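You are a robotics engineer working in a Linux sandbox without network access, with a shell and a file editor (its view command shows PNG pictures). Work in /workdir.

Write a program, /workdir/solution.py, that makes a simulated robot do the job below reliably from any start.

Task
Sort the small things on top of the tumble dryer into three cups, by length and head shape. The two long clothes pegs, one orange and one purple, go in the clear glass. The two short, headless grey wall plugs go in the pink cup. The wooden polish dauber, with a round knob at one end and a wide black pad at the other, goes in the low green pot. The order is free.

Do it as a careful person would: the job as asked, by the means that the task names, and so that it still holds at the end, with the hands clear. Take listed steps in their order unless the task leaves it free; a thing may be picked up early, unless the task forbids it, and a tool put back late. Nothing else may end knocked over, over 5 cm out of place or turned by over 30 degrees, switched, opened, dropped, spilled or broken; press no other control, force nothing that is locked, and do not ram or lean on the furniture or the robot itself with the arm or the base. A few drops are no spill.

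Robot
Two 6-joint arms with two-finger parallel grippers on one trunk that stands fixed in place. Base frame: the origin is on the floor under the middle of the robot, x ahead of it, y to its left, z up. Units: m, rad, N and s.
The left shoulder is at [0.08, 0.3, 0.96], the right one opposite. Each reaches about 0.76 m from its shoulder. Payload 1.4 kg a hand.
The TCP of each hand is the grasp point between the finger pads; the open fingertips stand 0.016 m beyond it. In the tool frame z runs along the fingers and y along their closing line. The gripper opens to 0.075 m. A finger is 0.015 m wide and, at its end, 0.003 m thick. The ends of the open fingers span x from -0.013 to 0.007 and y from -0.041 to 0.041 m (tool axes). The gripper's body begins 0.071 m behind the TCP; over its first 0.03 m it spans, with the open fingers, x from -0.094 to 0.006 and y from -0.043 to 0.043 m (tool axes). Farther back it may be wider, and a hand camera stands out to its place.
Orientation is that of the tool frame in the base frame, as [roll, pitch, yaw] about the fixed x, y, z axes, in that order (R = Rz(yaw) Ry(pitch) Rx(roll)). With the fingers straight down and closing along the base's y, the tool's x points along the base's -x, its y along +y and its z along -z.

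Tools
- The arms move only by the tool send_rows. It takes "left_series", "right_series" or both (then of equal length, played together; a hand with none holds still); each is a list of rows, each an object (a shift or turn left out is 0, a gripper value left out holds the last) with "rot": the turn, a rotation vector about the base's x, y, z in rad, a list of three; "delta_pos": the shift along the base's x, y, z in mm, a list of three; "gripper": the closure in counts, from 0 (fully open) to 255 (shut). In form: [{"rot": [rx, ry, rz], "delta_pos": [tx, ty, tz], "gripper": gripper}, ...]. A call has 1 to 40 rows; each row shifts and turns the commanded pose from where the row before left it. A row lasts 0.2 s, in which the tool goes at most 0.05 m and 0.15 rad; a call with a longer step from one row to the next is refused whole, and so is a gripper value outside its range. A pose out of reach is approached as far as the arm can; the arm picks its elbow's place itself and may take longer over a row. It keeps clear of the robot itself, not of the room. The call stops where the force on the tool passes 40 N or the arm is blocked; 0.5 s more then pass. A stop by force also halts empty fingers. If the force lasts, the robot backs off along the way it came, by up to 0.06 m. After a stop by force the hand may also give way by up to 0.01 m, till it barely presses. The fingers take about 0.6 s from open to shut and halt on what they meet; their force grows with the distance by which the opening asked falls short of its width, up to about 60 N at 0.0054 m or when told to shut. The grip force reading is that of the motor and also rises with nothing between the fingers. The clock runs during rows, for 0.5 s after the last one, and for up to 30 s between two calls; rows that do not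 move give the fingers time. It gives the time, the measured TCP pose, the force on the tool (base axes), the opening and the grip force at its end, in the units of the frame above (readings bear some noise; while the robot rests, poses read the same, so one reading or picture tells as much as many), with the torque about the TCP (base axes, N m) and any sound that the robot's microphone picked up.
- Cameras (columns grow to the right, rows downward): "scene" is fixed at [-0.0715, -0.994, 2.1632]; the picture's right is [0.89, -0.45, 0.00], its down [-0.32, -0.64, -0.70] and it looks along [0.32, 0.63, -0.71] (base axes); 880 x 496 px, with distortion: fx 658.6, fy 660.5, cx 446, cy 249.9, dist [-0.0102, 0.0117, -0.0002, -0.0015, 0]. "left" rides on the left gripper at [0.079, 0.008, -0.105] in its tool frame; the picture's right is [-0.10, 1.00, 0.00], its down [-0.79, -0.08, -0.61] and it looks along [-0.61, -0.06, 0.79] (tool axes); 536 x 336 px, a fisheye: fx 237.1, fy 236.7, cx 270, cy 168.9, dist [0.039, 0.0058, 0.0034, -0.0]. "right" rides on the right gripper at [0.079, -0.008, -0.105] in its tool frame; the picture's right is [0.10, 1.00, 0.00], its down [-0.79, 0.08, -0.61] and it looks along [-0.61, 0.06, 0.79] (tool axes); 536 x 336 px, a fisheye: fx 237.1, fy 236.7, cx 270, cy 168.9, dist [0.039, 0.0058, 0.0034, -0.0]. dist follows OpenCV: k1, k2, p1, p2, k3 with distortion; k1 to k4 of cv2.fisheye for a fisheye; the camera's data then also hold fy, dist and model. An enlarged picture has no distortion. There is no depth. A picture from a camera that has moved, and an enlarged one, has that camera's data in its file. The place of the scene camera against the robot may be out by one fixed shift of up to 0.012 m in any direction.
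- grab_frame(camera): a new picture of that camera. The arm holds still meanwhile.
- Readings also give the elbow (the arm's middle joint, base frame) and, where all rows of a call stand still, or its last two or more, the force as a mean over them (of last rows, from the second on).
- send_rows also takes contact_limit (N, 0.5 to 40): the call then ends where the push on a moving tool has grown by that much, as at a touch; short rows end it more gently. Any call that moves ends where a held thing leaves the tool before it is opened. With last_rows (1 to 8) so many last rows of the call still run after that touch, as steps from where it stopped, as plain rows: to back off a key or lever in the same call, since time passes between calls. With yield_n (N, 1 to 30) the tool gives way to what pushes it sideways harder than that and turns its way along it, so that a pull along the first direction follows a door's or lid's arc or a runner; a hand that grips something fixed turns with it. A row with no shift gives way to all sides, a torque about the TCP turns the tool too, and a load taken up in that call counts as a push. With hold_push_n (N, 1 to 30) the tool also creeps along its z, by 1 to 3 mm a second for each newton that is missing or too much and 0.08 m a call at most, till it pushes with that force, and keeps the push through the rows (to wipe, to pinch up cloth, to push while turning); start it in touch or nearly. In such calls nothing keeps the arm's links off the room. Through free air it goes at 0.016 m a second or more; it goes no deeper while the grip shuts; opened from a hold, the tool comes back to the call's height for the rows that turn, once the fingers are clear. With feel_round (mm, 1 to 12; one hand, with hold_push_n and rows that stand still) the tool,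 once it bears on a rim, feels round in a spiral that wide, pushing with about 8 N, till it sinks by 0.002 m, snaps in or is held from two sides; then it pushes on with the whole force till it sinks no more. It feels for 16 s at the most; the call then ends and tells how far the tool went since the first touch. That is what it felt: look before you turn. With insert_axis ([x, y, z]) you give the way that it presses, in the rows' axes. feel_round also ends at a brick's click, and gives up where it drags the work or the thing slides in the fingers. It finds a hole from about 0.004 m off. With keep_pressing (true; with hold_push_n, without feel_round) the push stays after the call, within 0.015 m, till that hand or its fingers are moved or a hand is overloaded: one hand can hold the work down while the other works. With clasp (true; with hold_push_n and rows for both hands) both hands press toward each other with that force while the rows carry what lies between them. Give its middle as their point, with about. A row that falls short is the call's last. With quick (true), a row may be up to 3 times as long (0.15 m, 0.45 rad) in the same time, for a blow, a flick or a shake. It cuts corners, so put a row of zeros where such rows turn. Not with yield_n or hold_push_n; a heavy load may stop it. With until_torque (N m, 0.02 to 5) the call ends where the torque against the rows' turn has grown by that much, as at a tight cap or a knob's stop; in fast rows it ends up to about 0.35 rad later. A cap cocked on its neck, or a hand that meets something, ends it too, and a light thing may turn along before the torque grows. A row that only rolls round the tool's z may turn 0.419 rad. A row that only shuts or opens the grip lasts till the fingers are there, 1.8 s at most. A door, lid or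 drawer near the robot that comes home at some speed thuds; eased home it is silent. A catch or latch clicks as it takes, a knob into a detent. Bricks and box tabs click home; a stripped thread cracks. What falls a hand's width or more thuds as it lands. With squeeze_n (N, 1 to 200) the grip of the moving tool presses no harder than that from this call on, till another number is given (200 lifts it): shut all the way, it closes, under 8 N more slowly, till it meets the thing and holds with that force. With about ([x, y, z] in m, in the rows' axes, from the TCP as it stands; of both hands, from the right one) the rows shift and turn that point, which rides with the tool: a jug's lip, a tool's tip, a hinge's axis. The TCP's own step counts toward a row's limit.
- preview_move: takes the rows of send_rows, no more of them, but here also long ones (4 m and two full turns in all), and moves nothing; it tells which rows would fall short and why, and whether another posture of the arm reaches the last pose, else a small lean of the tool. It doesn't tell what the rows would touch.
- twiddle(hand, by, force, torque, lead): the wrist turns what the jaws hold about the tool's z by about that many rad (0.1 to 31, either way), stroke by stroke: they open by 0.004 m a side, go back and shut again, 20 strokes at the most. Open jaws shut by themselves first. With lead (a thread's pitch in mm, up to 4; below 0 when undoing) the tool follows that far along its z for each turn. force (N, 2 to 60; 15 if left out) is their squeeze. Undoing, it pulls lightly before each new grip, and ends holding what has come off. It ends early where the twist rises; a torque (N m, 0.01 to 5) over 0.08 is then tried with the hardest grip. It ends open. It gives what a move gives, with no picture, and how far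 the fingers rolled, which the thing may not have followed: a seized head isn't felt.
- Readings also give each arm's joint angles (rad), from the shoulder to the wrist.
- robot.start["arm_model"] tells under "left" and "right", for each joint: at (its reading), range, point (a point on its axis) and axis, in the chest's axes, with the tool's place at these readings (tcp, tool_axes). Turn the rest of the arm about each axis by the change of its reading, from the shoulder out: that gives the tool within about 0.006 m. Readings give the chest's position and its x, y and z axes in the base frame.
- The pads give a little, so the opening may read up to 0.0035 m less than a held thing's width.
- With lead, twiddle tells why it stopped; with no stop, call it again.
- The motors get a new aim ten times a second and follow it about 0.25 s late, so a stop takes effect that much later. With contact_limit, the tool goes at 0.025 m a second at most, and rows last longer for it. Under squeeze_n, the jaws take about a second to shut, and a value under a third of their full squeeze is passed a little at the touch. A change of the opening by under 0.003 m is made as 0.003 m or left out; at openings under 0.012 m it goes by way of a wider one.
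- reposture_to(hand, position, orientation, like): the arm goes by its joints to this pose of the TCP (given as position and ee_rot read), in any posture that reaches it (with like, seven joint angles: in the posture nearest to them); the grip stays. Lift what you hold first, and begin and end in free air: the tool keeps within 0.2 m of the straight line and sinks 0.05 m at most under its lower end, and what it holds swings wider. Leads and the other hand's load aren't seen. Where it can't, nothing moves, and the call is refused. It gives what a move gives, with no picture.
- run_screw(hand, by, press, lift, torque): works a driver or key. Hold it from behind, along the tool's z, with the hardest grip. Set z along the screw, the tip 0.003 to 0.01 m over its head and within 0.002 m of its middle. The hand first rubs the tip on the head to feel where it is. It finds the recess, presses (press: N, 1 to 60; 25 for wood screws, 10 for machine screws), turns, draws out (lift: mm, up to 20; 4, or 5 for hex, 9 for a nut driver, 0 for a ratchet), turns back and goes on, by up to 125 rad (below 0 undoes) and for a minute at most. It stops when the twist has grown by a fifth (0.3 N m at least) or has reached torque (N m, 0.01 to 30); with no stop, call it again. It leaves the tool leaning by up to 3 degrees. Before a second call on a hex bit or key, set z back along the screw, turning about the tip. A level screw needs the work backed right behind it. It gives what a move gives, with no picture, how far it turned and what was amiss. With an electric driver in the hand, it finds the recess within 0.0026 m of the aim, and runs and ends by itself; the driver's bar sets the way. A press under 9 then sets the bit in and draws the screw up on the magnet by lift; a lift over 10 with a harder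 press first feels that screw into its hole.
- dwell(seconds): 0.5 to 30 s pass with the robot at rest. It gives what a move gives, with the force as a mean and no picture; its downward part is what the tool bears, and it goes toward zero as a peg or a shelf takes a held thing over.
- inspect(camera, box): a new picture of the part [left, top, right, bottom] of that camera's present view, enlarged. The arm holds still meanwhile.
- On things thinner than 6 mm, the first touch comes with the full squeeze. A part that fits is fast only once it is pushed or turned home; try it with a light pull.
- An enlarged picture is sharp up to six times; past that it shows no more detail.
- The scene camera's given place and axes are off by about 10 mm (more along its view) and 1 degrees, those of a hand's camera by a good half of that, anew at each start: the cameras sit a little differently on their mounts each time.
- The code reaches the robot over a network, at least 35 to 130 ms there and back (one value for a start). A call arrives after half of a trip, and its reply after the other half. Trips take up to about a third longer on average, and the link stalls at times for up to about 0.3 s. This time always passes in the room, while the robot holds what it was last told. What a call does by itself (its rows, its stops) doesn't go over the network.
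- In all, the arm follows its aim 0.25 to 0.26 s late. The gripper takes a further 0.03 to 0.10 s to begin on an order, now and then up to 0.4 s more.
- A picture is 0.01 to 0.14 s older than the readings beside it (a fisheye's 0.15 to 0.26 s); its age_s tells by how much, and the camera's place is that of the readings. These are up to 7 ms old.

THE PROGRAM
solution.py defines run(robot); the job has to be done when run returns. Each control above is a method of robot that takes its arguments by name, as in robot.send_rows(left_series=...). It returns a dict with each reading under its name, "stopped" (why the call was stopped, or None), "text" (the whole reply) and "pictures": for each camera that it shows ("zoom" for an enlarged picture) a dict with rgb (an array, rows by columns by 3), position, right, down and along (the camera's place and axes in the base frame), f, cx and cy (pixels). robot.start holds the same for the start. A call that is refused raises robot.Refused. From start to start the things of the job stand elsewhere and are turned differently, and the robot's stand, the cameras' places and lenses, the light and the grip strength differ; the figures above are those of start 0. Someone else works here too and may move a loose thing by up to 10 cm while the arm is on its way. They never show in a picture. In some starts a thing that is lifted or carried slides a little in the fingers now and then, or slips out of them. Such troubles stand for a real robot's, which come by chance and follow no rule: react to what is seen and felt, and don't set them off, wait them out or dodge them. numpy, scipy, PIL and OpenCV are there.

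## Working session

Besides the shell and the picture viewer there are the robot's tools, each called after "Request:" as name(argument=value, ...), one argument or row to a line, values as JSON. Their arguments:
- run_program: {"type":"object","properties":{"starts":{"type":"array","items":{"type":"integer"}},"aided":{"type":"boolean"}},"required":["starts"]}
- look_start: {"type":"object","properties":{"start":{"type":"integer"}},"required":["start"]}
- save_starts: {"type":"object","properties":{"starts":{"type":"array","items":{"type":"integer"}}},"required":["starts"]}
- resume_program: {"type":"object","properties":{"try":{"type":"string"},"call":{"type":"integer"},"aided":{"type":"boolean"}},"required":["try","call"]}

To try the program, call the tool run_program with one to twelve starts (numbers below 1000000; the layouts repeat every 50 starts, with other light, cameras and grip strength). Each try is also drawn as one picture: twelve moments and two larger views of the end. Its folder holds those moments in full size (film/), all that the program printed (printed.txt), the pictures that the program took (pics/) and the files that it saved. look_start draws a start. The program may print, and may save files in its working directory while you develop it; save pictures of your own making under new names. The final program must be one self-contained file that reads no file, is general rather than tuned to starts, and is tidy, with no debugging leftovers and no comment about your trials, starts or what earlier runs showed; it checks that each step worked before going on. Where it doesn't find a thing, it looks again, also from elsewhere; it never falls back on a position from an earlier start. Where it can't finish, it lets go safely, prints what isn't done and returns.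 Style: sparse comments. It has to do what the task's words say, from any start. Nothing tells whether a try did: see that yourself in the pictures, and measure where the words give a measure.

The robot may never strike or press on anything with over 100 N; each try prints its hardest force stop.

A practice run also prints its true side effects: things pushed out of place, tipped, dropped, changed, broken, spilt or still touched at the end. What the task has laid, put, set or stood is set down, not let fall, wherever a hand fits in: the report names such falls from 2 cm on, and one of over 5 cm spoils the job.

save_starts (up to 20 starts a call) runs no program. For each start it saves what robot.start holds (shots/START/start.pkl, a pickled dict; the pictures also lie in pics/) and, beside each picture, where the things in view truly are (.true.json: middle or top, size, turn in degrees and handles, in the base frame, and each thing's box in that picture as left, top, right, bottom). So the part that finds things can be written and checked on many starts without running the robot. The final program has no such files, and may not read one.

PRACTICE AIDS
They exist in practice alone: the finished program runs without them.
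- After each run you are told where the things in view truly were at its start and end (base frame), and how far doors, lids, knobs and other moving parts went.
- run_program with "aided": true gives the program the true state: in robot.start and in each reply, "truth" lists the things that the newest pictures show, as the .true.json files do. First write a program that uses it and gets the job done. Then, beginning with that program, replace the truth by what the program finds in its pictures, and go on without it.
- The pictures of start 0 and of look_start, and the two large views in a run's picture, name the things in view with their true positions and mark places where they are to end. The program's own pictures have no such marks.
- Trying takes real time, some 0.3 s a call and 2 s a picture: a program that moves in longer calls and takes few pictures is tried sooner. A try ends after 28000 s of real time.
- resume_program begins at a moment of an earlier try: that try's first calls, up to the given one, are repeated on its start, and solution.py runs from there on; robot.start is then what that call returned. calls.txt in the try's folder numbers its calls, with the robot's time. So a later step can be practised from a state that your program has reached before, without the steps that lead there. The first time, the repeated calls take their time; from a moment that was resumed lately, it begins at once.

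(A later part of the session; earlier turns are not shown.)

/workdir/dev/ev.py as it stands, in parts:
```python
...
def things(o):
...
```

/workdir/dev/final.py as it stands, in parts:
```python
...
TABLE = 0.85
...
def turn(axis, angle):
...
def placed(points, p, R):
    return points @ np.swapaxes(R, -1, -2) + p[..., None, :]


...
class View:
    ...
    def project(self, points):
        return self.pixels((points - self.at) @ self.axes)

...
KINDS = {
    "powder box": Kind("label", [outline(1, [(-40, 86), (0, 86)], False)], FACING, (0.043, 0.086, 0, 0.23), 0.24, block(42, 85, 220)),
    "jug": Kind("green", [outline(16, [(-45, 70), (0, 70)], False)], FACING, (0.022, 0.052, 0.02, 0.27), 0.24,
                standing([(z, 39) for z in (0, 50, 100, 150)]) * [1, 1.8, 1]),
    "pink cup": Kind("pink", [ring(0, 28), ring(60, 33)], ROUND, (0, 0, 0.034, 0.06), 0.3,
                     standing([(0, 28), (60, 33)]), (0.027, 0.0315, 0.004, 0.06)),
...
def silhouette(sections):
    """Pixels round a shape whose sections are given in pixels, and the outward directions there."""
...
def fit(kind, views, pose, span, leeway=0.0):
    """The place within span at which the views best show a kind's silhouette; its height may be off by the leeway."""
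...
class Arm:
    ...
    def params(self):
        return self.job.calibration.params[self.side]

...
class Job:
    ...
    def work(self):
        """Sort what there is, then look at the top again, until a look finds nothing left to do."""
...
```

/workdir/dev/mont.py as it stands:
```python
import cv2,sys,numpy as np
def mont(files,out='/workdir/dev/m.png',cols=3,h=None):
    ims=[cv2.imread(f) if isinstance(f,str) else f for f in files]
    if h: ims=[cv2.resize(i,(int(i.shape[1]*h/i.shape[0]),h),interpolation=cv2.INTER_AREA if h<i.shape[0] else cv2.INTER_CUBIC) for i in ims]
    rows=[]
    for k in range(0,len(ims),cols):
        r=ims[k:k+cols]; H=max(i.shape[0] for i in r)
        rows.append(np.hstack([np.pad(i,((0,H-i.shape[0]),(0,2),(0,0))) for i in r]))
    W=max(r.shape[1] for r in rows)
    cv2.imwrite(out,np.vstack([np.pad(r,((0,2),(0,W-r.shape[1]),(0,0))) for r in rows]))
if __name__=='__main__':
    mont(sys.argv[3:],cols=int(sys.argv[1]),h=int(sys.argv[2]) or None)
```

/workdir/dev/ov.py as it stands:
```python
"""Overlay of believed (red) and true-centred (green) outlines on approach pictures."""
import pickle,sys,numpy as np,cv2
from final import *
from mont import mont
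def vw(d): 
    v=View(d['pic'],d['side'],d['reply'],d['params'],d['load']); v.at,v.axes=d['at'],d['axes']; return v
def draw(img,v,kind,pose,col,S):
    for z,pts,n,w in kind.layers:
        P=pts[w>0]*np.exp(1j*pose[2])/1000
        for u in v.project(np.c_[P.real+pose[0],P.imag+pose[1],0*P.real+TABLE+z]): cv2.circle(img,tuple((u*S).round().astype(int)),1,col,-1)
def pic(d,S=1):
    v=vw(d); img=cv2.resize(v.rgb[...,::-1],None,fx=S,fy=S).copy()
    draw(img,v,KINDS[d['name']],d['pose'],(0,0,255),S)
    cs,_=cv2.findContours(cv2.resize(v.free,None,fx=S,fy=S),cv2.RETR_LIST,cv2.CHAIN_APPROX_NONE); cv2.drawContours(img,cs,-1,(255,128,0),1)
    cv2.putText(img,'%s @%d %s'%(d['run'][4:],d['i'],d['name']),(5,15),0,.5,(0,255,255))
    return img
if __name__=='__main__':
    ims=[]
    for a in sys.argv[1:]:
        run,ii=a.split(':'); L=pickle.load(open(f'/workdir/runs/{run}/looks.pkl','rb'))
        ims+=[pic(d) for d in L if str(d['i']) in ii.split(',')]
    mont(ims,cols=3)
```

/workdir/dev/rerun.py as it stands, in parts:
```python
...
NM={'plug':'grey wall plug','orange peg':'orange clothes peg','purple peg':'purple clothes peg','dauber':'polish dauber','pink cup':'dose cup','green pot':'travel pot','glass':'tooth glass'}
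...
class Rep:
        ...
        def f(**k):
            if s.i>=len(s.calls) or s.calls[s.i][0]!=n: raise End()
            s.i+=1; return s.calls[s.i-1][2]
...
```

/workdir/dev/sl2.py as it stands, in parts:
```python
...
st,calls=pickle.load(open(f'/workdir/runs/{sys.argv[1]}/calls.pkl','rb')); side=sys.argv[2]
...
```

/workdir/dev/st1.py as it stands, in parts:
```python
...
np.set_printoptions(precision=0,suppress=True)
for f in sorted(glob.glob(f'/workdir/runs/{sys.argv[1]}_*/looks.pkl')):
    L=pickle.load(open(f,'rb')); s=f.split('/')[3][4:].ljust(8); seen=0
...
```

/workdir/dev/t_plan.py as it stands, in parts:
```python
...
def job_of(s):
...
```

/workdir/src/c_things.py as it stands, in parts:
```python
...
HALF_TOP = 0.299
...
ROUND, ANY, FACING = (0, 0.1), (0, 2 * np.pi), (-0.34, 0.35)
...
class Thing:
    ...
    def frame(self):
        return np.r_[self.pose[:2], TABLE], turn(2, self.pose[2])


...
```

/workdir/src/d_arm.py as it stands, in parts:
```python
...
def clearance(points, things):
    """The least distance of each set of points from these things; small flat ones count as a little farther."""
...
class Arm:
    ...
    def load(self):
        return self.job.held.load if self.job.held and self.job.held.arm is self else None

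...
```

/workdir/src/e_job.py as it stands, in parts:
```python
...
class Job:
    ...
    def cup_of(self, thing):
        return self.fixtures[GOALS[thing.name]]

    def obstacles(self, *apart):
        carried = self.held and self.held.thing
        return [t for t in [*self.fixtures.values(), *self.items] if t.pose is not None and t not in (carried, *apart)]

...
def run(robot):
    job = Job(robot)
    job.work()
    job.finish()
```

```bash
cd /workdir/dev; sed -n 56,64p ../runs/011_start81/calls.txt | cut -c1-250; cat ev.py | head -30; python3 ev.py 011_start81 54 66 'orange clothes peg' 'orange clothes peg jaw'; python3 - <<'E'
import pickle
s,c=pickle.load(open('/workdir/runs/011_start81/calls.pkl','rb'))
for i in (57,58,59): print(c[i][2]['text'][:900],'\n')
E
grep -h 'PLAN.*peg.*-0.014' -A7 ../runs/011_*/log.txt ../runs/008_*/log.txt | grep 'PLAN\|grip.* 0 0\.' | cut -c1-100
```

```text
56 118.9 s send_rows
57 120.5 s send_rows
58 123.6 s send_rows
59 125.6 s send_rows
60 127.6 s send_rows
61 131.2 s send_rows
62 134.0 s send_rows
63 137.6 s send_rows
64 137.6 s grab_frame
"""True movements of things between calls, with the hand's place."""
import pickle,sys,numpy as np
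np.set_printoptions(precision=0,suppress=True)
KEYS=('grey wall plug','orange clothes peg','purple clothes peg','polish dauber','dose cup','travel pot','tooth glass','salt block')
def things(o):
    T={}
    for t in o.get('truth') or []:
        n={'pink dosing cup':'dose cup','green travel pot':'travel pot'}.get(t['name'],t['name'])
        if n in KEYS:
            p=np.array(t.get('centre',t.get('top')))*1000
            if n in ('dose cup','travel pot','tooth glass'): p[2]=0
            if not any(np.linalg.norm(p-q)<1.5 for q,_ in T.get(n,[])): T.setdefault(n,[]).append((p,t.get('tilt',0)))
    return T
if __name__=='__main__':
  st,calls=pickle.load(open(f'/workdir/runs/{sys.argv[1]}/calls.pkl','rb'))
  a,b=int(sys.argv[2]),int(sys.argv[3])
  for i,(n,k,o) in enumerate(calls):
    if a<=i+1<=b:
        T=things(o); s=''
        if n=='send_rows':
            side='left' if 'left_series' in k else 'right'; s='%s%2d %s F%s w%.1f %s'%(side[0],len(k[side+'_series']),np.array(o[side+'_position'])*1000,np.array(o[side+'_force']),o[side+'_width']*1000,(o['stopped'] or '')[:40])
        print(i+1,s or 'pic',*[(w,*['%s t%d'%x for x in T[m]]) for w in sys.argv[4:] for m in T if w in m])
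54 r 8 [484. -75. 893.] F[0. 0. 1.] w43.6  ('orange clothes peg', '[472. -77. 855.] t0')
55 pic ('orange clothes peg', '[472. -77. 855.] t0')
56 r 3 [486. -73. 883.] F[1. 0. 1.] w43.6  ('orange clothes peg', '[472. -77. 855.] t0')
57 r 5 [486. -73. 868.] F[-1. -1.  4.] w43.6  ('orange clothes peg', '[472. -77. 855.] t0')
58 r 1 [486. -71. 868.] F[-8. -4.  2.] w10.8  ('orange clothes peg', '[471. -74. 856.] t0')
59 r 7 [484. -74. 891.] F[-0.  0. -2.] w10.8  ('orange clothes peg', '[469. -78. 878.] t2')
60 r 6 [483. -76. 986.] F[2. 1. 1.] w0.0 stopped in row 6 (right hand): the held  ('orange clothes peg', '[526. 174. 862.] t88')
61 r15 [ 280. -507. 1050.] F[ 3. -2.  1.] w0.0  ('orange clothes peg', '[527. 174. 862.] t90')
62 l11 [ 355.  164. 1039.] F[-3.  0. -2.] w49.6  ('orange clothes peg', '[527. 174. 862.] t90')
63 l 1 [ 355.  163. 1040.] F[ 1. -0.  2.] w0.0  ('orange clothes peg', '[527. 174. 862.] t90')
64 pic ('orange clothes peg', '[527. 174. 862.] t90')
65 l 7 [ 555.  162. 1013.] F[ 4. -1.  2.] w0.0  ('orange clothes peg', '[527. 174. 862.] t90')
66 pic ('orange clothes peg', '[527. 174. 862.] t90')
clock: 123.6
left_position: [0.2809, 0.5039, 1.0541]
left_ee_rot: [3.14, 0.403, -2.389]
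left_force: [1.8, 2.3, 2.1]
left_mean force: [2.2, 1.55, 1.58]
left_ft_torque: [0.03, -0.01, -0.01]
left_width: 0.0496
left_grasp_force: 0.1
left_joint angles: [-0.744, -0.061, 0.0, 1.595, 1.203, 1.576, 0.007]
left_elbow: [0.0629, 0.303, 1.224]
right_position: [0.4858, -0.0713, 0.8677]
right_ee_rot: [3.131, 0.335, -2.583]
right_force: [-8.0, -3.7, 1.5]
right_mean force: [2.33, 1.12, 4.71]
right_ft_torque: [0.02, -0.09, -0.01]
right_width: 0.0108
right_grasp_force: 24.1
right_joint angles: [0.487, 0.74, 0.0, 1.251, 0.817, 1.536, -0.068]
right_elbow: [0.235, -0.2071, 1.155]
right joints allow a turn about the tool's z of: [2.094, -1.92]
chest position: [-0.0001, 0.0001, 0.9599]
chest axes: [[1.0, 0.0, 0.0001], [0.0, 1.0, 0.0], [-0.0001, 0.0, 1.0]]
heard: thud 

clock: 125.6
left_position: [0.2806, 0.5035, 1.0537]
left_ee_rot: [3.14, 0.403, -2.389]
left_force: [1.8, 1.2, 2.7]
left_ft_torque: [0.05, -0.03, -0.04]
left_width: 0.0496
left_grasp_force: 0.0
left_joint angles: [-0.744, -0.061, 0.0, 1.597, 1.203, 1.576, 0.007]
left_elbow: [0.0629, 0.303, 1.224]
right_position: [0.4843, -0.0743, 0.8913]
right_ee_rot: [3.141, 0.314, -2.576]
right_force: [-0.1, 0.1, -1.9]
right_ft_torque: [0.06, -0.03, -0.03]
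right_width: 0.0108
right_grasp_force: 23.5
right_joint angles: [0.489, 0.735, 0.0, 1.164, 0.929, 1.548, -0.073]
right_elbow: [0.2341, -0.2081, 1.1561]
right joints allow a turn about the tool's z of: [2.094, -1.92]
chest position: [-0.0001, 0.0001, 0.9599]
chest axes: [[1.0, 0.0, 0.0], [0.0, 1.0, 0.0], [0.0, 0.0, 1.0]] 

clock: 127.6
left_position: [0.2809, 0.5035, 1.0536]
left_ee_rot: [3.14, 0.401, -2.391]
left_force: [0.5, 0.0, -0.2]
left_ft_torque: [-0.01, 0.02, 0.0]
left_width: 0.0496
left_grasp_force: 0.0
left_joint angles: [-0.744, -0.061, 0.0, 1.597, 1.203, 1.576, 0.007]
left_elbow: [0.0629, 0.303, 1.224]
right_position: [0.4833, -0.0765, 0.9857]
right_ee_rot: [-3.133, 0.337, -2.573]
right_force: [1.8, 0.6, 1.3]
right_ft_torque: [-0.01, 0.04, -0.03]
right_width: 0.0
right_grasp_force: 0.1
right_joint angles: [0.485, 0.747, 0.0, 0.768, 1.288, 1.552, -0.077]
right_elbow: [0.236, -0.2071, 1.1538]
right joints allow a turn about the tool's z of: [2.094, -1.92]
chest position: [-0.0001, 0.0001, 0.9599]
chest axes: [[1.0, 0.0, 0.0], [0.0, 1.0, 0.0], [0.0, 0.0, 1.0]]
stopped in row 6 (right hand): the held thing left the tool; the commanded pose is now the measured one 

PLAN @68 purple peg right tilt -17 -0.014 cost 1.3 rel 1.6 tilt 41 z 79 foot 24
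   grip @76 0 0.0114 19.4
PLAN @46 orange peg right tilt -9 -0.014 cost 2.3 rel 3.1 tilt 58 z 87 foot 33
   grip @57 0 0.0118 15.6
PLAN @48 orange peg right tilt 17 -0.014 cost 1.3 rel 4.0 tilt 65 z 93 foot 46
   grip @58 0 0.0108 24.1
PLAN @83 purple peg right tilt 26 -0.014 cost 1.5 rel 4.6 tilt 72 z 94 foot 50
   grip @91 0 0.01 20.0
PLAN @146 orange peg left tilt 17 -0.014 cost 1.3 rel 4.6 tilt 79 z 100 foot 51
   grip @155 0 0.0104 25.3
PLAN @49 orange peg right tilt -9 -0.014 cost 2.1 rel 2.5 tilt 52 z 84 foot 30
   grip @60 0 0.0114 16.9
PLAN @61 orange peg right tilt 9 -0.014 cost 1.2 rel 3.5 tilt 62 z 89 foot 40
   grip @69 0 0.0129 16.3
PLAN @82 purple peg right tilt 26 -0.014 cost 1.5 rel 4.1 tilt 72 z 94 foot 50
PLAN @92 purple peg right tilt 26 -0.014 cost 1.5 rel 4.1 tilt 72 z 94 foot 50
   grip @99 0 0.0113 19.5
PLAN @64 purple peg right tilt -0 -0.014 cost 1.2 rel 2.5 tilt 52 z 84 foot 35
   grip @73 0 0.0108 23.6
```

```bash
cd /workdir/dev; cat slide.py; python3 slide.py 011 2>&1 | cut -c1-220 | head -60; python3 mv.py 011 | cut -c1-200; grep -n 'PLAN\| see ' ../runs/011_start81/log.txt | sed -n 6,30p | cut -c1-120
```

```text
"""The held thing's true place in the read tool frame, call by call."""
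import pickle,glob,sys,numpy as np
from final import *
from ev import things
for f in sorted(glob.glob(f'/workdir/runs/{sys.argv[1]}_*/calls.pkl')):
    st,calls=pickle.load(open(f,'rb')); cur=None; out=[]
    for i,(n,k,o) in enumerate(calls):
        if n!='send_rows': continue
        side='left' if 'left_series' in k else 'right'; p,R=pose_of(o,side); r=k[side+'_series'][0]; w=o[side+'_width']
        if 'gripper' in r:
            if cur and cur['L']:
                L=np.array(cur['L']); j=np.linalg.norm(np.diff(L[:,1:4],axis=0),axis=1) if len(L)>1 else [0]
                out.append('%s%s w%.0f-%.0f jump %.0f@%d'%(cur['n'][:2],side[0],L[:,4].max(),L[:,4].min(),max(j),L[min(np.argmax(j)+1,len(L)-1),0]))
            cur=None
            if r['gripper']==255 and w>.003:
                c=[(np.linalg.norm(x[0]/1000-p),m) for m,l in things(o).items() for x in l if 'cup' not in m and 'pot' not in m and 'glass' not in m]
                cur=dict(n=min(c)[1],L=[],side=side) if c else None
        if cur and side==cur['side']:
            l=[R.T@(x[0]-p*1000) for x in things(o).get(cur['n'],[])]
            if l: cur['L'].append(np.r_[i+1,min(l,key=np.linalg.norm),w*1000])
    print(f.split('/')[3][4:],' | '.join(out))
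start15 pol w25-25 jump 10@38 | orr w11-11 jump 3@60 | pur w11-11 jump 3@79 | grl w7-7 jump 11@102 | grl w7-7 jump 19@123
start21 pol w24-24 jump 4@40 | orr w11-11 jump 16@63 | grl w7-7 jump 19@114 | grl w7-7 jump 7@134 | pur w11-11 jump 13@158
start51 pol w25-25 jump 3@39 | orr w11-11 jump 22@59 | pur w11-11 jump 21@78 | grl w7-7 jump 9@99 | grl w24-24 jump 0@116 | grl w7-7 jump 3@154
start54 pol w24-24 jump 2@45 | orr w11-11 jump 3@64 | grl w7-7 jump 4@115 | grl w7-7 jump 2@135 | pur w11-11 jump 4@156
start60 pol w25-25 jump 3@38 | orr w11-11 jump 6@77 | pur w11-11 jump 3@96 | grl w7-7 jump 5@116 | grl w7-7 jump 5@138 | por w25-25 jump 2@160 | por w25-25 jump 2@200 | por w25-25 jump 2@237 | por w24-24 jump 2@276 | por
start63 pol w25-25 jump 2@44 | orr w11-11 jump 15@61 | grl w7-7 jump 6@112 | grl w7-7 jump 4@133 | pul w11-11 jump 4@155
start68 por w25-24 jump 6@36 | orr w9-9 jump 12@59 | pur w11-11 jump 3@79 | grl w7-7 jump 4@100 | grl w7-7 jump 3@122
start72 por w24-24 jump 8@37 | orr w12-11 jump 8@60 | pur w11-11 jump 11@79 | grl w7-7 jump 6@99 | grl w7-7 jump 8@120
start80 por w25-25 jump 4@40 | orr w11-11 jump 10@62 | pur w11-11 jump 5@83 | grl w7-7 jump 3@104
start81 pol w25-25 jump 3@38 | orl w11-0 jump 670@61 | pur w10-10 jump 2@92 | grl w7-7 jump 5@115 | grl w7-7 jump 2@138 | orl w10-10 jump 7@158
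011_start15 
011_start21 
011_start51 
011_start54  | @77 purple clothes peg 82mm hand[  4. -24.  42.]
011_start60 
011_start63  | @75 purple clothes peg 80mm hand[-6. 22. 40.]
011_start68 
011_start72 
011_start80  | @117 grey wall plug 60mm hand[-1.  4. 45.]
011_start81 
19:PLAN @48 orange peg right tilt 17 -0.014 cost 1.3 rel 4.0 tilt 65 z 93 foot 46
21:   see @53 orange peg score 0.70 share 0.83 shift [-1.7  0. ] elbow 0.78
22:   see @55 orange peg score 0.68 share 0.99 shift [0.  1.8] elbow 1.18
30:PLAN @83 purple peg right tilt 26 -0.014 cost 1.5 rel 4.6 tilt 72 z 94 foot 50
32:   see @86 purple peg score 0.63 share 0.68 shift [1.8 0. ] elbow 1.12
33:   see @88 purple peg score 0.64 share 0.99 shift [5.2 0. ] elbow 1.48
38:   see @95 glass score 0.56 share 0.41 shift [0.  3.5] elbow 1.57
39:   see @97 glass score 0.59 share 0.99 shift [3.5 1.8] elbow 1.66
45:PLAN @102 plug left tilt -9 -0.006 cost 0.2 rel 1.8 tilt 38 z 46 foot 15
47:   see @107 plug score 0.59 share 0.98 shift [ 1.7 -1.8] elbow 0.94
48:   see @109 plug score 0.64 share 0.98 shift [ 1.7 -1.8] elbow 0.90
53:   see @116 pink cup score 0.70 share 0.56 shift [-1.8  1.7] elbow 0.77
54:   see @118 pink cup score 0.73 share 0.82 shift [0. 0.] elbow 0.96
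60:PLAN @125 plug left tilt 26 0.006 cost 6.2 rel 2.3 tilt 38 z 46 foot 25
62:   see @129 plug score 0.42 share 0.97 shift [-3.5  3.5] elbow 0.83
63:   see @131 plug score 0.43 share 0.98 shift [-1.8  5.3] elbow 1.03
68:   see @139 pink cup score 0.72 share 0.67 shift [-1.8  1.7] elbow 0.82
69:   see @141 pink cup score 0.76 share 0.92 shift [0.  1.7] elbow 1.00
75:PLAN @146 orange peg left tilt 17 -0.014 cost 1.3 rel 4.6 tilt 79 z 100 foot 51
77:   see @150 orange peg score 0.56 share 0.79 shift [ 1.8 -1.8] elbow 0.80
78:   see @152 orange peg score 0.48 share 0.99 shift [-3.5 -1.8] elbow 1.03
83:   see @159 glass score 0.00 share 0.00 shift [0. 0.] elbow 0.81
84:   see @161 glass score 0.55 share 0.99 shift [ 7.  -3.5] elbow 0.78
```

```bash
cd /workdir/dev; cat > pk.py <<'E'
"""Montage of recorded hand pictures: RUN:call,call[:zoom] ..."""
import pickle,sys,numpy as np,cv2
from mont import mont
ims=[]
for a in sys.argv[1:]:
    run,ii,*z=a.split(':'); st,calls=pickle.load(open(f'/workdir/runs/{run}/calls.pkl','rb'))
    for i in map(int,ii.split(',')):
        n,k,o=calls[i-1]; side=k.get('camera') or ('left' if 'left_series' in k else 'right'); img=o['pictures'][side]['rgb'][...,::-1].copy()
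        if z: img=cv2.resize(img[100:268,136:404],None,fx=2,fy=2,interpolation=cv2.INTER_CUBIC)
        cv2.putText(img,'%s @%d'%(run[4:],i),(5,15),0,.5,(0,255,255)); ims.append(img)
mont(ims,cols=3)
E
grep -n 'PLAN\| see ' ../runs/011_start51/log.txt | sed -n 6,12p | cut -c1-100; python3 pk.py 011_start81:55,59,95,152:z 011_start51:61,113:z; cat sl2.py | head -20
```

```text
19:PLAN @47 orange peg right tilt -9 0.022 cost 1.4 rel 2.9 tilt 62 z 89 foot 27
21:   see @51 orange peg score 0.70 share 0.99 shift [3.5 3.5] elbow 0.95
22:   see @53 orange peg score 0.70 share 0.99 shift [3.5 3.5] elbow 1.20
27:   see @60 glass score 0.39 share 0.48 shift [0.  1.8] elbow 0.81
28:   see @62 glass score 0.45 share 0.82 shift [-1.8 -1.8] elbow 0.92
34:PLAN @67 purple peg right tilt -9 0.022 cost 1.0 rel 2.4 tilt 62 z 89 foot 27
36:   see @70 purple peg score 0.66 share 0.99 shift [3.5 0. ] elbow 1.44
import pickle,sys,numpy as np
from final import *
from ev import things
np.set_printoptions(precision=0,suppress=True)
st,calls=pickle.load(open(f'/workdir/runs/{sys.argv[1]}/calls.pkl','rb')); side=sys.argv[2]
for i,(n,k,o) in enumerate(calls):
    if int(sys.argv[3])<=i+1<=int(sys.argv[4]) and n=='send_rows' and side+'_series' in k:
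        p,R=pose_of(o,side); l=[(R.T@(x[0]-p*1000),x[1]) for m,L in things(o).items() if sys.argv[5] in m for x in L]
        print(i+1,len(k[side+'_series']),'q',np.degrees(inverse(side,p,R))[1:4],'in hand %s t%d'%min(l,key=lambda x:np.linalg.norm(x[0])) if l else None,'F',np.array(o[side+'_force']),'w%.1f'%(1000*o[side+'_width']))Traceback (most recent call last):
  File "/workdir/dev/pk.py", line 8, in <module>
    n,k,o=calls[i-1]; side=k.get('camera') or ('left' if 'left_series' in k else 'right'); img=o['pictures'][side]['rgb'][...,::-1].copy()
                                                                                               ~~~~~~~~~~~~~^^^^^^
KeyError: 'right'
```

View /workdir/dev/m.png

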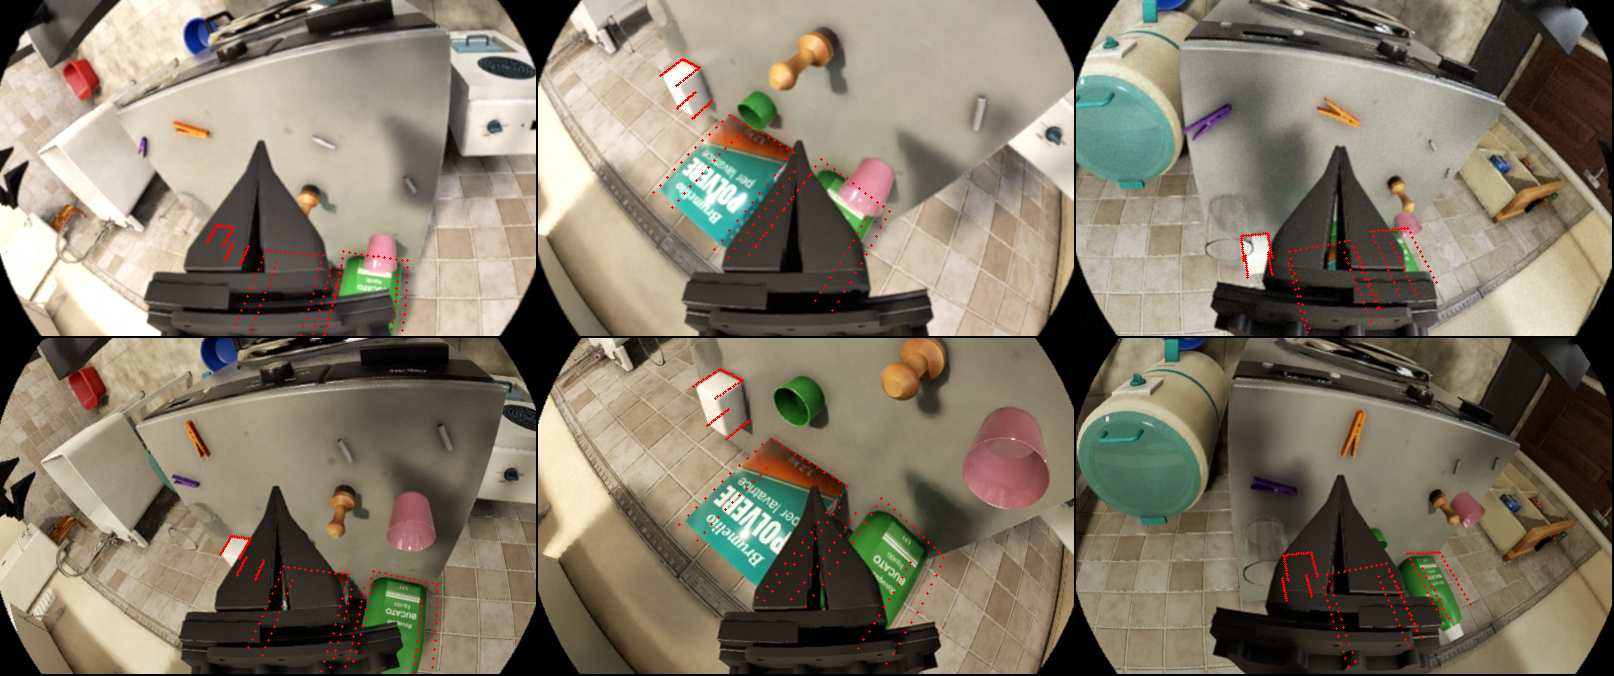

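```bash
cd /workdir/dev; python3 pk.py 011_start81:55,95,152:z 011_start51:53,62,113:z; python3 sl2.py 011_start51 right 55 66 orange
```

```text
55 5 q [42. 74. 60.] in hand [18. -5. 21.] t0 F [ 0. -0.  2.] w43.7
56 1 q [42. 74. 60.] in hand [18. -8. 18.] t3 F [ 2. -1.  1.] w11.3
57 8 q [41. 69. 67.] in hand [18. -8. 19.] t4 F [ 2. -1. -2.] w11.2
58 6 q [37. 55. 82.] in hand [18. -8. 21.] t2 F [ 1. -1. -1.] w11.2
59 25 q [46. 46. 20.] in hand [ 40. -13.  22.] t71 F [2. 1. 3.] w11.2
61 3 q [46. 53. 17.] in hand [ 41. -14.  23.] t68 F [8. 3. 1.] w11.2
63 2 q [44. 54. 15.] in hand [ 40. -10.  23.] t71 F [7. 4. 3.] w11.2
64 10 q [44. 68.  1.] in hand [ 39. -10.  22.] t70 F [0. 0. 2.] w11.2
65 4 q [45. 70. -2.] in hand [ 39. -11.  22.] t70 F [ 0. -0.  2.] w11.2
66 1 q [45. 70. -2.] in hand [ 66. -12.  32.] t34 F [1. 0. 2.] w26.2
```

View /workdir/dev/m.png

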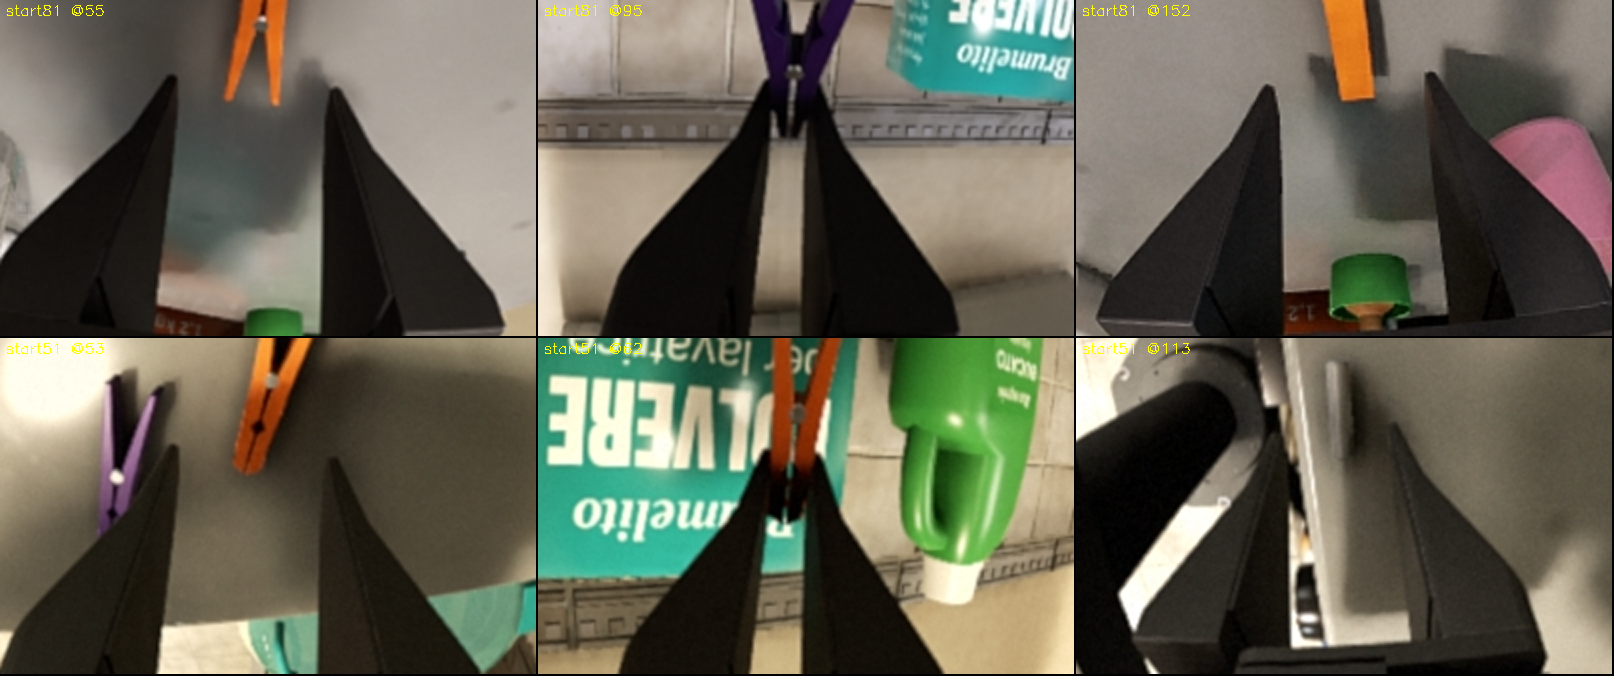

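```bash
cd /workdir/dev; cp final.py v011.py; cat > rerun3.py <<'E'
"""Replay recorded runs through the version that made them; keeps close looks (looks.pkl) and job states at each plan (plans.pkl)."""
import pickle,sys,importlib,numpy as np,copy
from ev import things
from rerun import NM,Rep,End
def rerun(run,ver,limit=400):
    M=importlib.import_module(ver); r=Rep(run); r.calls=r.calls[:limit]; j=M.Job(r); out=[]; plans=[]; f=M.Job.check_place; pf=M.Job.picture; pl=M.Job.plan
    def pic(j,arm):
        j.last=pf(j,arm); return j.last
    def st(j,arm,thing,*a,**k):
        pose=thing.pose.copy(); res=None
        try: res=f(j,arm,thing,*a,**k); return res
        finally:
            view=j.last; T=things(r.calls[r.i-1][2]); p,R=arm.pose()
            d=dict(run=run,i=r.i,name=thing.name,pose=pose,res=res,params=arm.params.copy(),p=p,R=R,q=arm.q,side=arm.side,at=view.at,axes=view.axes,true=[x[0]/1000 for x in T.get(NM[thing.name],[])],held=None,load=arm.load,
               pic=r.calls[r.i-1][2]['pictures'][view.side],reply={k:v for k,v in j.reply.items() if k not in('pictures','truth')})
            if j.held: d.update(held=j.held.thing.name,grip=j.held.grip)
            out.append(d)
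    def plan(j,thing):
        plans.append(dict(i=r.i,name=thing.name,k=j.items.index(thing),middle=j.middle,params=copy.deepcopy(j.calibration.params),things=[(t.name,None if t.pose is None else t.pose.copy(),t.done) for t in [*j.fixtures.values(),*j.items]]))
        return pl(j,thing)
    M.Job.check_place=st; M.Job.picture=pic; M.Job.plan=plan
    try: j.work()
    except End: pass
    M.Job.check_place=f; M.Job.picture=pf; M.Job.plan=pl
    return out,plans
if __name__=='__main__':
    for run in sys.argv[2:]:
        o,p=rerun(run,sys.argv[1]); pickle.dump(o,open(f'/workdir/runs/{run}/looks.pkl','wb')); pickle.dump(p,open(f'/workdir/runs/{run}/plans.pkl','wb')); print(run,len(o),len(p),flush=True)
E
export OMP_NUM_THREADS=1 OPENBLAS_NUM_THREADS=1; time (python3 rerun3.py v011 011_start{51,60,15,21,54} & python3 rerun3.py v011 011_start{80,81,63,68,72}; wait)
```

```text
Looking again: the fingers missed the plug
011_start51 22 6
Looking again: the plug is not seen in its place
Looking again: no grasp reaches the plug
Looking again: no grasp reaches the plug
Looking again: no grasp reaches the plug
Looking again: no grasp reaches the plug
Looking again: no grasp reaches the plug
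011_start80 18 10
Looking again: stopped in row 6 (right hand): the held thing left the tool; the commanded pose is now the measured one
011_start81 22 6
Looking again: the green pot is out of reach with this grasp
Looking again: the green pot is out of reach with this grasp
Looking again: the green pot is out of reach with this grasp
Looking again: the green pot is out of reach with this grasp
Looking again: the green pot is out of reach with this grasp
Looking again: the green pot is out of reach with this grasp
011_start60 28 10
011_start15 20 5
Looking again: the purple peg is not seen in its place
011_start63 22 6
011_start68 20 5
Looking again: the purple peg is not seen in its place
011_start21 22 6
011_start72 20 5
Looking again: the purple peg is not seen in its place
011_start54 22 6
real	2m37.691s
user	5m2.643s
sys	0m2.009s
```

```bash
cd /workdir/dev; cat > t23.py <<'E'
"""Close-look overlays: believed silhouette red, fitted green."""
import pickle,sys,numpy as np,cv2
from final import *
from ov import vw
from mont import mont
ims=[]
for a in sys.argv[1:]:
    run,ii=a.split(':')
    for d in pickle.load(open(f'/workdir/runs/{run}/looks.pkl','rb')):
        if str(d['i']) in ii.split(','):
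            v=vw(d); k=KINDS[d['name']]; m=fit(k,[v],d['pose'],.014,.01); c=v.project(np.r_[d['pose'][:2],TABLE+k.solid[3]/2]); S=4 if k.grips else 2
            M=np.array([[S,0,268-S*c[0]],[0,S,168-S*c[1]]],float); img=cv2.warpAffine(v.rgb[...,::-1],M,(536,336),flags=cv2.INTER_CUBIC)
            for pose,col in((d['pose'],(0,0,255)),(m.pose,(0,255,0))):
                for u in silhouette(v.project(placed(k.shape,np.r_[pose[:2],TABLE],turn(2,pose[2]))))[0]: cv2.circle(img,tuple((M@np.r_[u,1]).round().astype(int)),1,col,-1)
            cv2.putText(img,'%s @%d %s %.2f/%.2f'%(run[4:],d['i'],d['name'],m.score,m.share),(5,15),0,.5,(0,255,255)); ims.append(img)
            print(a,d['i'],(d['pose']*[1000,1000,57.3]).round(),(m.pose*[1000,1000,57.3]).round(),[(t*1000).round() for t in d['true']],'hand',(d['p']*1000).round(),'cam',(v.at*1000).round())
mont(ims,cols=3)
E
grep -A4 'PLAN' ../runs/011_start51/log.txt | tail -5 | cut -c1-120;  grep -B3 'TROUBLE' ../runs/011_start21/log.txt | cut -c1-120; python3 t23.py 011_start51:111,113,145,147 011_start21:73,75
```

```text
PLAN @142 plug left tilt -17 -0.006 cost 0.3 rel 1.1 tilt 31 z 43 foot 11
   grip @145 0.034 0.034 0.2
   see @146 plug score 0.53 share 0.97 shift [-3.5  1.8] elbow 1.52
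   see @148 plug score 0.52 share 0.98 shift [-7.   1.8] elbow 1.81
   line @149 [309.8 145.3 883.4] err [-0.1  1.  -0.3] [0.3 0.3 0.1] F [0.8, -0.4, 2.2] w 0.034
   grip @74 0.044 0.0443 0.1
   see @75 purple peg score 0.64 share 0.77 shift [0.  3.5] elbow 0.80
   see @77 purple peg score 0.44 share 0.99 shift [1.8 5.3] elbow 0.80
TROUBLE the purple peg is not seen in its place
011_start51:111,113,145,147 111 [316. 153.  90.] [316. 155.  90.] [array([607., 190., 872.]), array([317., 153., 854.])] hand [315. 146. 994.] cam [ 322.  198. 1123.]
011_start51:111,113,145,147 113 [316. 153.  90.] [309. 156.  90.] [array([607., 190., 872.]), array([317., 153., 854.])] hand [315. 145. 896.] cam [ 327.  192. 1027.]
011_start21:73,75 75 [ 501. -113.   37.] [ 501. -110.   37.] [array([ 505., -114.,  855.])] hand [ 515. -101.  990.] cam [ 432. -169. 1068.]
```

View /workdir/dev/m.png

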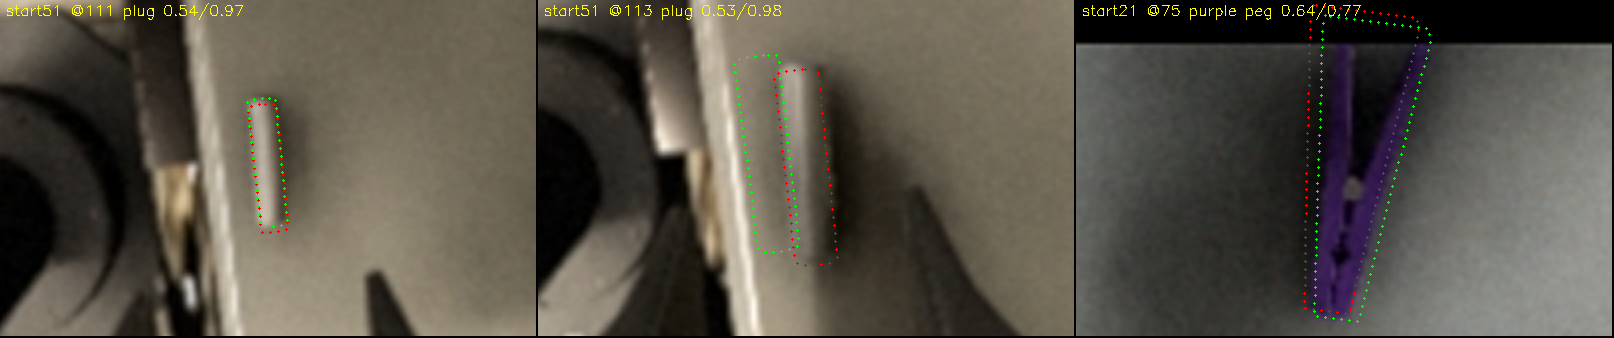

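```bash
cd /workdir/dev; python3 mv.py 00 | grep '|' | cut -c1-150;  python3 mv.py '00?' | grep '|' | cut -c1-150; cat > t24.py <<'E'
"""Monte Carlo: a thing is moved 3-10 cm; is there a grasp?"""
from t_plan import *
rng=np.random.default_rng(int(sys.argv[1])); n=0; bad=[]; C=[]
for s in range(int(sys.argv[1]),int(sys.argv[2])):
    if s==11: continue
    j=job_of(s)
    for name,off in(('salt',(.09,-.16)),('powder box',(.18,.02)),('jug',(.16,.23))): j.fixtures[name].pose=np.r_[j.middle+off+[.05,0],0]
    for t in j.items:
        if t.pose is None or j.cup_of(t).pose is None: continue
        p0=t.pose.copy()
        for _ in range(int(sys.argv[3])):
            while True:
                a=rng.uniform(0,7); t.pose=p0+np.r_[rng.uniform(.04,.1)*np.array([np.cos(a),np.sin(a)]),0 if t.kind.yaws==ROUND else rng.uniform(-.5,.5)]
                gap=clearance(placed(t.kind.shape.reshape(-1,3),*t.frame()),j.obstacles(t))
                if gap>.012 and np.abs(t.pose[:2]-j.middle).max()<HALF_TOP-.025: break
            n+=1; far=min(np.linalg.norm(t.pose[:2]-[.06,y]) for y in(.3,-.3))
            try: p=j.plan(t); C.append((t.name,p.grasp.cost,p.release.cost if p.release else 99))
            except Trouble: bad.append('%d %s far %.0f gap %.0f'%(s,t.name[:3],far*1000,gap*1000))
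        t.done=True; t.pose=None
print(n,len(bad),'relay',sum(c[2]==99 for c in C),'grasp>5',sum(c[1]>5 for c in C),' | '.join(bad))
E
export OMP_NUM_THREADS=1 OPENBLAS_NUM_THREADS=1; time (python3 t24.py 0 20 6 > p1.txt & python3 t24.py 20 40 6 > p2.txt; wait); cat p1.txt p2.txt
```

```text
008_start10  | @54 orange clothes peg 60mm hand[-22.   5.  38.]
008_start15  | @234 grey wall plug 67mm hand[ -6. -15.  14.]
008_start21  | @45 travel pot 23mm hand[-17.  -2. 949.] | @54 orange clothes peg 51mm hand[17. 17. 37.]
008_start22  | @106 grey wall plug 78mm hand[  3. -11.  50.]
008_start31  | @86 purple clothes peg 92mm hand[16. -6. 46.]
564 6 relay 1 grasp>5 6 0 plu far 393 gap 19 | 4 dau far 662 gap 19 | 4 dau far 745 gap 13 | 4 dau far 713 gap 45 | 9 plu far 417 gap 17 | 13 plu far 554 gap 14
600 7 relay 1 grasp>5 10 25 plu far 572 gap 19 | 25 plu far 609 gap 34 | 30 dau far 732 gap 28 | 30 plu far 700 gap 34 | 30 plu far 679 gap 51 | 34 plu far 487 gap 15 | 39 dau far 714 gap 45
real	1m35.048s
user	3m0.652s
sys	0m2.520s
```

```bash
cd /workdir/dev; python3 sl2.py 011_start15 left 118 129 plug; echo; python3 sl2.py 011_start21 left 109 120 plug; echo; python3 sl2.py 011_start15 left 33 44 dauber; python3 - <<'E'
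import pickle
s,c=pickle.load(open('/workdir/runs/011_start51/calls.pkl','rb'))
for i in (57,61): print([t for t in c[i][2]['truth'] if 'orange' in t['name']])
E
```

```text
118 3 q [36. 77. 60.] in hand [12.  9. 33.] t0 F [-0. -0.  2.] w33.9
119 5 q [36. 80. 56.] in hand [ 6.  7. 17.] t0 F [ 1. -1.  4.] w33.9
120 1 q [37. 80. 56.] in hand [ 6.  7. 16.] t1 F [ 1. -1.  3.] w6.6
121 7 q [35. 75. 62.] in hand [ 8.  6. 17.] t0 F [ 0. -0. -2.] w6.6
122 6 q [34. 56. 80.] in hand [ 8.  7. 19.] t3 F [ 1. -1. -0.] w6.6
123 16 q [50. 44. 16.] in hand [26.  3. 22.] t49 F [ 3. -0.  3.] w6.6
125 7 q [52. 55.  6.] in hand [24.  6. 22.] t46 F [ 2. -0.  2.] w6.6
127 2 q [52. 55.  6.] in hand [24.  6. 22.] t45 F [-6.  1.  0.] w6.6
128 3 q [52. 53.  7.] in hand [25.  6. 22.] t45 F [11.  0.  1.] w6.6
129 2 q [52. 55.  6.] in hand [24.  4. 22.] t45 F [ 7. -0.  1.] w6.6

109 3 q [36. 84. 49.] in hand [-9.  1. 30.] t0 F [-2.  0.  2.] w34.0
110 5 q [37. 86. 46.] in hand [-5.  0. 17.] t0 F [ 2. -0.  5.] w34.0
111 1 q [37. 86. 47.] in hand [-5. -3. 16.] t1 F [-3.  2.  4.] w7.0
112 7 q [36. 82. 51.] in hand [-6. -3. 19.] t3 F [ 1.  1. -2.] w7.0
113 6 q [33. 64. 72.] in hand [-5. -4. 19.] t3 F [-4.  2. -2.] w7.0
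114 20 q [41. 46. 59.] in hand [13.  2. 21.] t49 F [ 6. -2.  2.] w7.0
116 5 q [40. 58. 50.] in hand [13.  2. 21.] t47 F [ 8. -3.  2.] w7.0
118 2 q [40. 57. 51.] in hand [14.  3. 20.] t47 F [-6.  1. -3.] w7.0
119 8 q [41. 69. 39.] in hand [13.  3. 20.] t47 F [-3.  0. -0.] w7.0
120 3 q [41. 70. 37.] in hand [13.  5. 20.] t47 F [ 5. -1.  1.] w7.0

33 2 q [23. 99. -2.] in hand [53. 11. 47.] t0 F [ 5. -2.  0.] w58.1
34 7 q [ 24. 103.  -7.] in hand [37. 10. 37.] t0 F [ 0. -1.  2.] w58.1
35 1 q [ 24. 103.  -7.] in hand [35.  8. 36.] t1 F [-2. -1.  1.] w24.6
36 7 q [22. 99. -1.] in hand [37.  9. 37.] t1 F [ 0.  0. -2.] w24.6
37 6 q [20. 80. 21.] in hand [35.  8. 37.] t1 F [-1. -0. -1.] w24.6
38 8 q [52. 47.  0.] in hand [44. 14. 35.] t21 F [-11.   5.  -3.] w24.6
40 6 q [57. 49. -3.] in hand [42. 14. 35.] t17 F [-1.  0.  0.] w24.6
42 2 q [57. 49. -4.] in hand [43. 14. 35.] t17 F [10. -4.  1.] w24.6
43 5 q [ 58.  55. -10.] in hand [42. 15. 35.] t17 F [ 3. -2.  2.] w24.6
44 4 q [ 59.  56. -12.] in hand [41. 13. 35.] t17 F [ 0. -0.  2.] w24.6
[{'name': 'orange clothes peg', 'centre': [0.523, -0.169, 0.98], 'size': [0.072, 0.009, 0.011], 'yaw': 72.0, 'tilt': 2, 'foot_top_z': [0.973, 0.987]}, {'name': 'orange clothes peg jaw', 'centre': [0.531, -0.173, 0.98], 'handles': [[0.544, -0.146, 0.981]], 'moves': 'turns', 'axis': [0.0, -0.03, 1.0], 'pivot': [0.527, -0.171, 0.98], 'now': -0.0, 'shut_open': [0.0, 20.0]}]
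[{'name': 'orange clothes peg', 'centre': [0.664, -0.025, 0.979], 'size': [0.072, 0.009, 0.011], 'yaw': -154.0, 'tilt': 68, 'foot_top_z': [0.944, 1.015]}, {'name': 'orange clothes peg jaw', 'centre': [0.661, -0.016, 0.981], 'handles': [[0.649, -0.018, 0.953]], 'moves': 'turns', 'axis': [-0.83, -0.42, 0.37], 'pivot': [0.662, -0.02, 0.979], 'now': -0.0, 'shut_open': [0.0, 20.0]}]
```

```bash
cd /workdir/dev; cat > t25.py <<'E'
"""Held thing: truth less model, in radial, tangential, up; and the camera-seen cup's error."""
import pickle,glob,sys,numpy as np
from final import *
from ev import things
from rerun import NM
np.set_printoptions(precision=0,suppress=True,linewidth=200)
for f in sorted(glob.glob(f'/workdir/runs/{sys.argv[1]}_*/looks.pkl')):
    st,calls=pickle.load(open(f.replace('looks','calls'),'rb')); L=[d for d in pickle.load(open(f,'rb')) if d['held']][1::2]; out=[]
    for d in L:
        c=d['p']+d['R']@(d['load'].min(0)+d['load'].max(0))/2 if 'dauber' not in d['held'] else d['p']+d['R']@d['load'].reshape(9,12,3).mean(1)[[0,-1]].mean(0)
        T=things(calls[d['i']-1][2]).get(NM[d['held']],[])
        if not T: continue
        e=min((x[0]-c*1000 for x in T),key=np.linalg.norm)
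        out.append('%s t%2.0f %s'%(d['held'][:3],np.degrees(np.arccos(-d['R'][2,2])),turn(2,-d['q'][0])@e))
    print(f.split('/')[3][9:],' | '.join(out)); print('      sag',np.degrees(L[-1]['params'][:12]*10).round(),L[-1]['params'][18:]*1000)
E
python3 t25.py 011; grep -n "ARM_SPREAD" -A2 ../src/b_cal.py | head -4
```

```text
15 dau t72 [-1.  1.  3.] | ora t50 [-2. -6. -0.] | pur t47 [-1. -4.  1.] | plu t62 [-4. -0.  4.] | plu t62 [-4.  0.  4.]
      sag [  2.   6.  -6.  45.  -5.  47.   0.   8.  -1.  13. -14.   0.] [1. 0. 1.]
21 dau t58 [-5.  0.  8.] | ora t52 [-3. -3.  2.] | plu t27 [-3. -2. -3.] | plu t26 [-4. -3. -2.] | pur t58 [-4. -2. -1.]
      sag [  3.   6.   2.  52. -18. -26.  -0.   8.   1.   0. -13.  -0.] [-1. -2.  4.]
51 dau t34 [-0. -3.  1.] | ora t60 [-3. -5.  1.] | pur t60 [-2. -5.  0.] | plu t30 [-1. -1. -1.] | plu t30 [ 0. -3. -3.]
      sag [ -3.   2.   2.  20.   5.  -6.  -0.   6.   5.  35. -29.  -0.] [-0.  1.  5.]
54 dau t76 [-4. -2. -5.] | ora t75 [-3. -5.  1.] | plu t41 [-3. -2. -1.] | plu t41 [-4. -3. -1.] | pur t50 [ 1. -6.  1.]
      sag [  2.   2.  -3.  -3.  -6.   8.  -0.   6.   2.  20. -26.  -0.] [ 0. -0.  2.]
60 ora t61 [-3. -2.  0.] | pur t61 [-1. -5.  3.] | plu t62 [ 0. -3.  4.] | plu t62 [-1. -3.  3.]
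      sag [ -4.   2.   1. -13.  14.  -5.   0.   9.   1.  12. -23.   0.] [-1.  1.  2.]
63 dau t62 [-6. -2.  2.] | ora t48 [-2. -3. -1.] | plu t24 [-4. -2. -1.] | plu t27 [-2. -2.  3.] | pur t61 [-1. -8.  4.]
      sag [ -1.   4.  -4.   3.   1.  23.  -0.  12.   1.   9. -24.  -0.] [0. 2. 2.]
68 dau t65 [-3.  6. -0.] | ora t41 [ -7.  -3. -14.] | pur t40 [-1.  4.  0.] | plu t52 [-2. -1. -0.] | plu t51 [-1.  1.  0.]
      sag [ -3.   6.  -4.  -4.   8. -29.  -0.   5.   0.  25. -20.  -0.] [-1.  0.  4.]
72 dau t69 [-5.  3.  5.] | ora t58 [-2.  5.  0.] | pur t58 [-2. -2.  0.] | plu t51 [-1. -1. -3.] | plu t51 [-2. -1. -3.]
      sag [ -8.  -1.  -1.  40.  18. -35.  -0.   5.   3.  24. -18.  -0.] [-1.  1.  4.]
80 dau t76 [-7.  1. -5.] | ora t62 [-2. -3.  3.] | pur t65 [-4. -6.  1.] | plu t69 [-5. -0.  5.]
      sag [ -1.   6.   2. -13.  -4.  -2.   0.   5.   2.  20. -19.   0.] [ 1. -0.  3.]
81 dau t69 [-1. -2.  0.] | pur t72 [-8.  3. -4.] | plu t38 [-1. -3. -2.] | plu t37 [-3. -2. -1.] | ora t80 [-10.  -2.   1.]
      sag [ -2.  -0.   2.  12.  12. -21.   0.   5.   3.  28. -23.   0.] [0. 0. 3.]
6:ARM_SPREAD = np.r_[np.radians([0.6, 0.5, 0.6, 2.5, 2.5, 2.0, 0.01, 0.5, 0.5, 1.5, 1.5, 0.01]),
7-                   [0.005] * 3, np.radians([0.4] * 3), 0.003, 0.003, 0.006]
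8-VIEW_SPREAD = np.r_[[0.0005] * 3, np.radians([0.1] * 3)]
--
```

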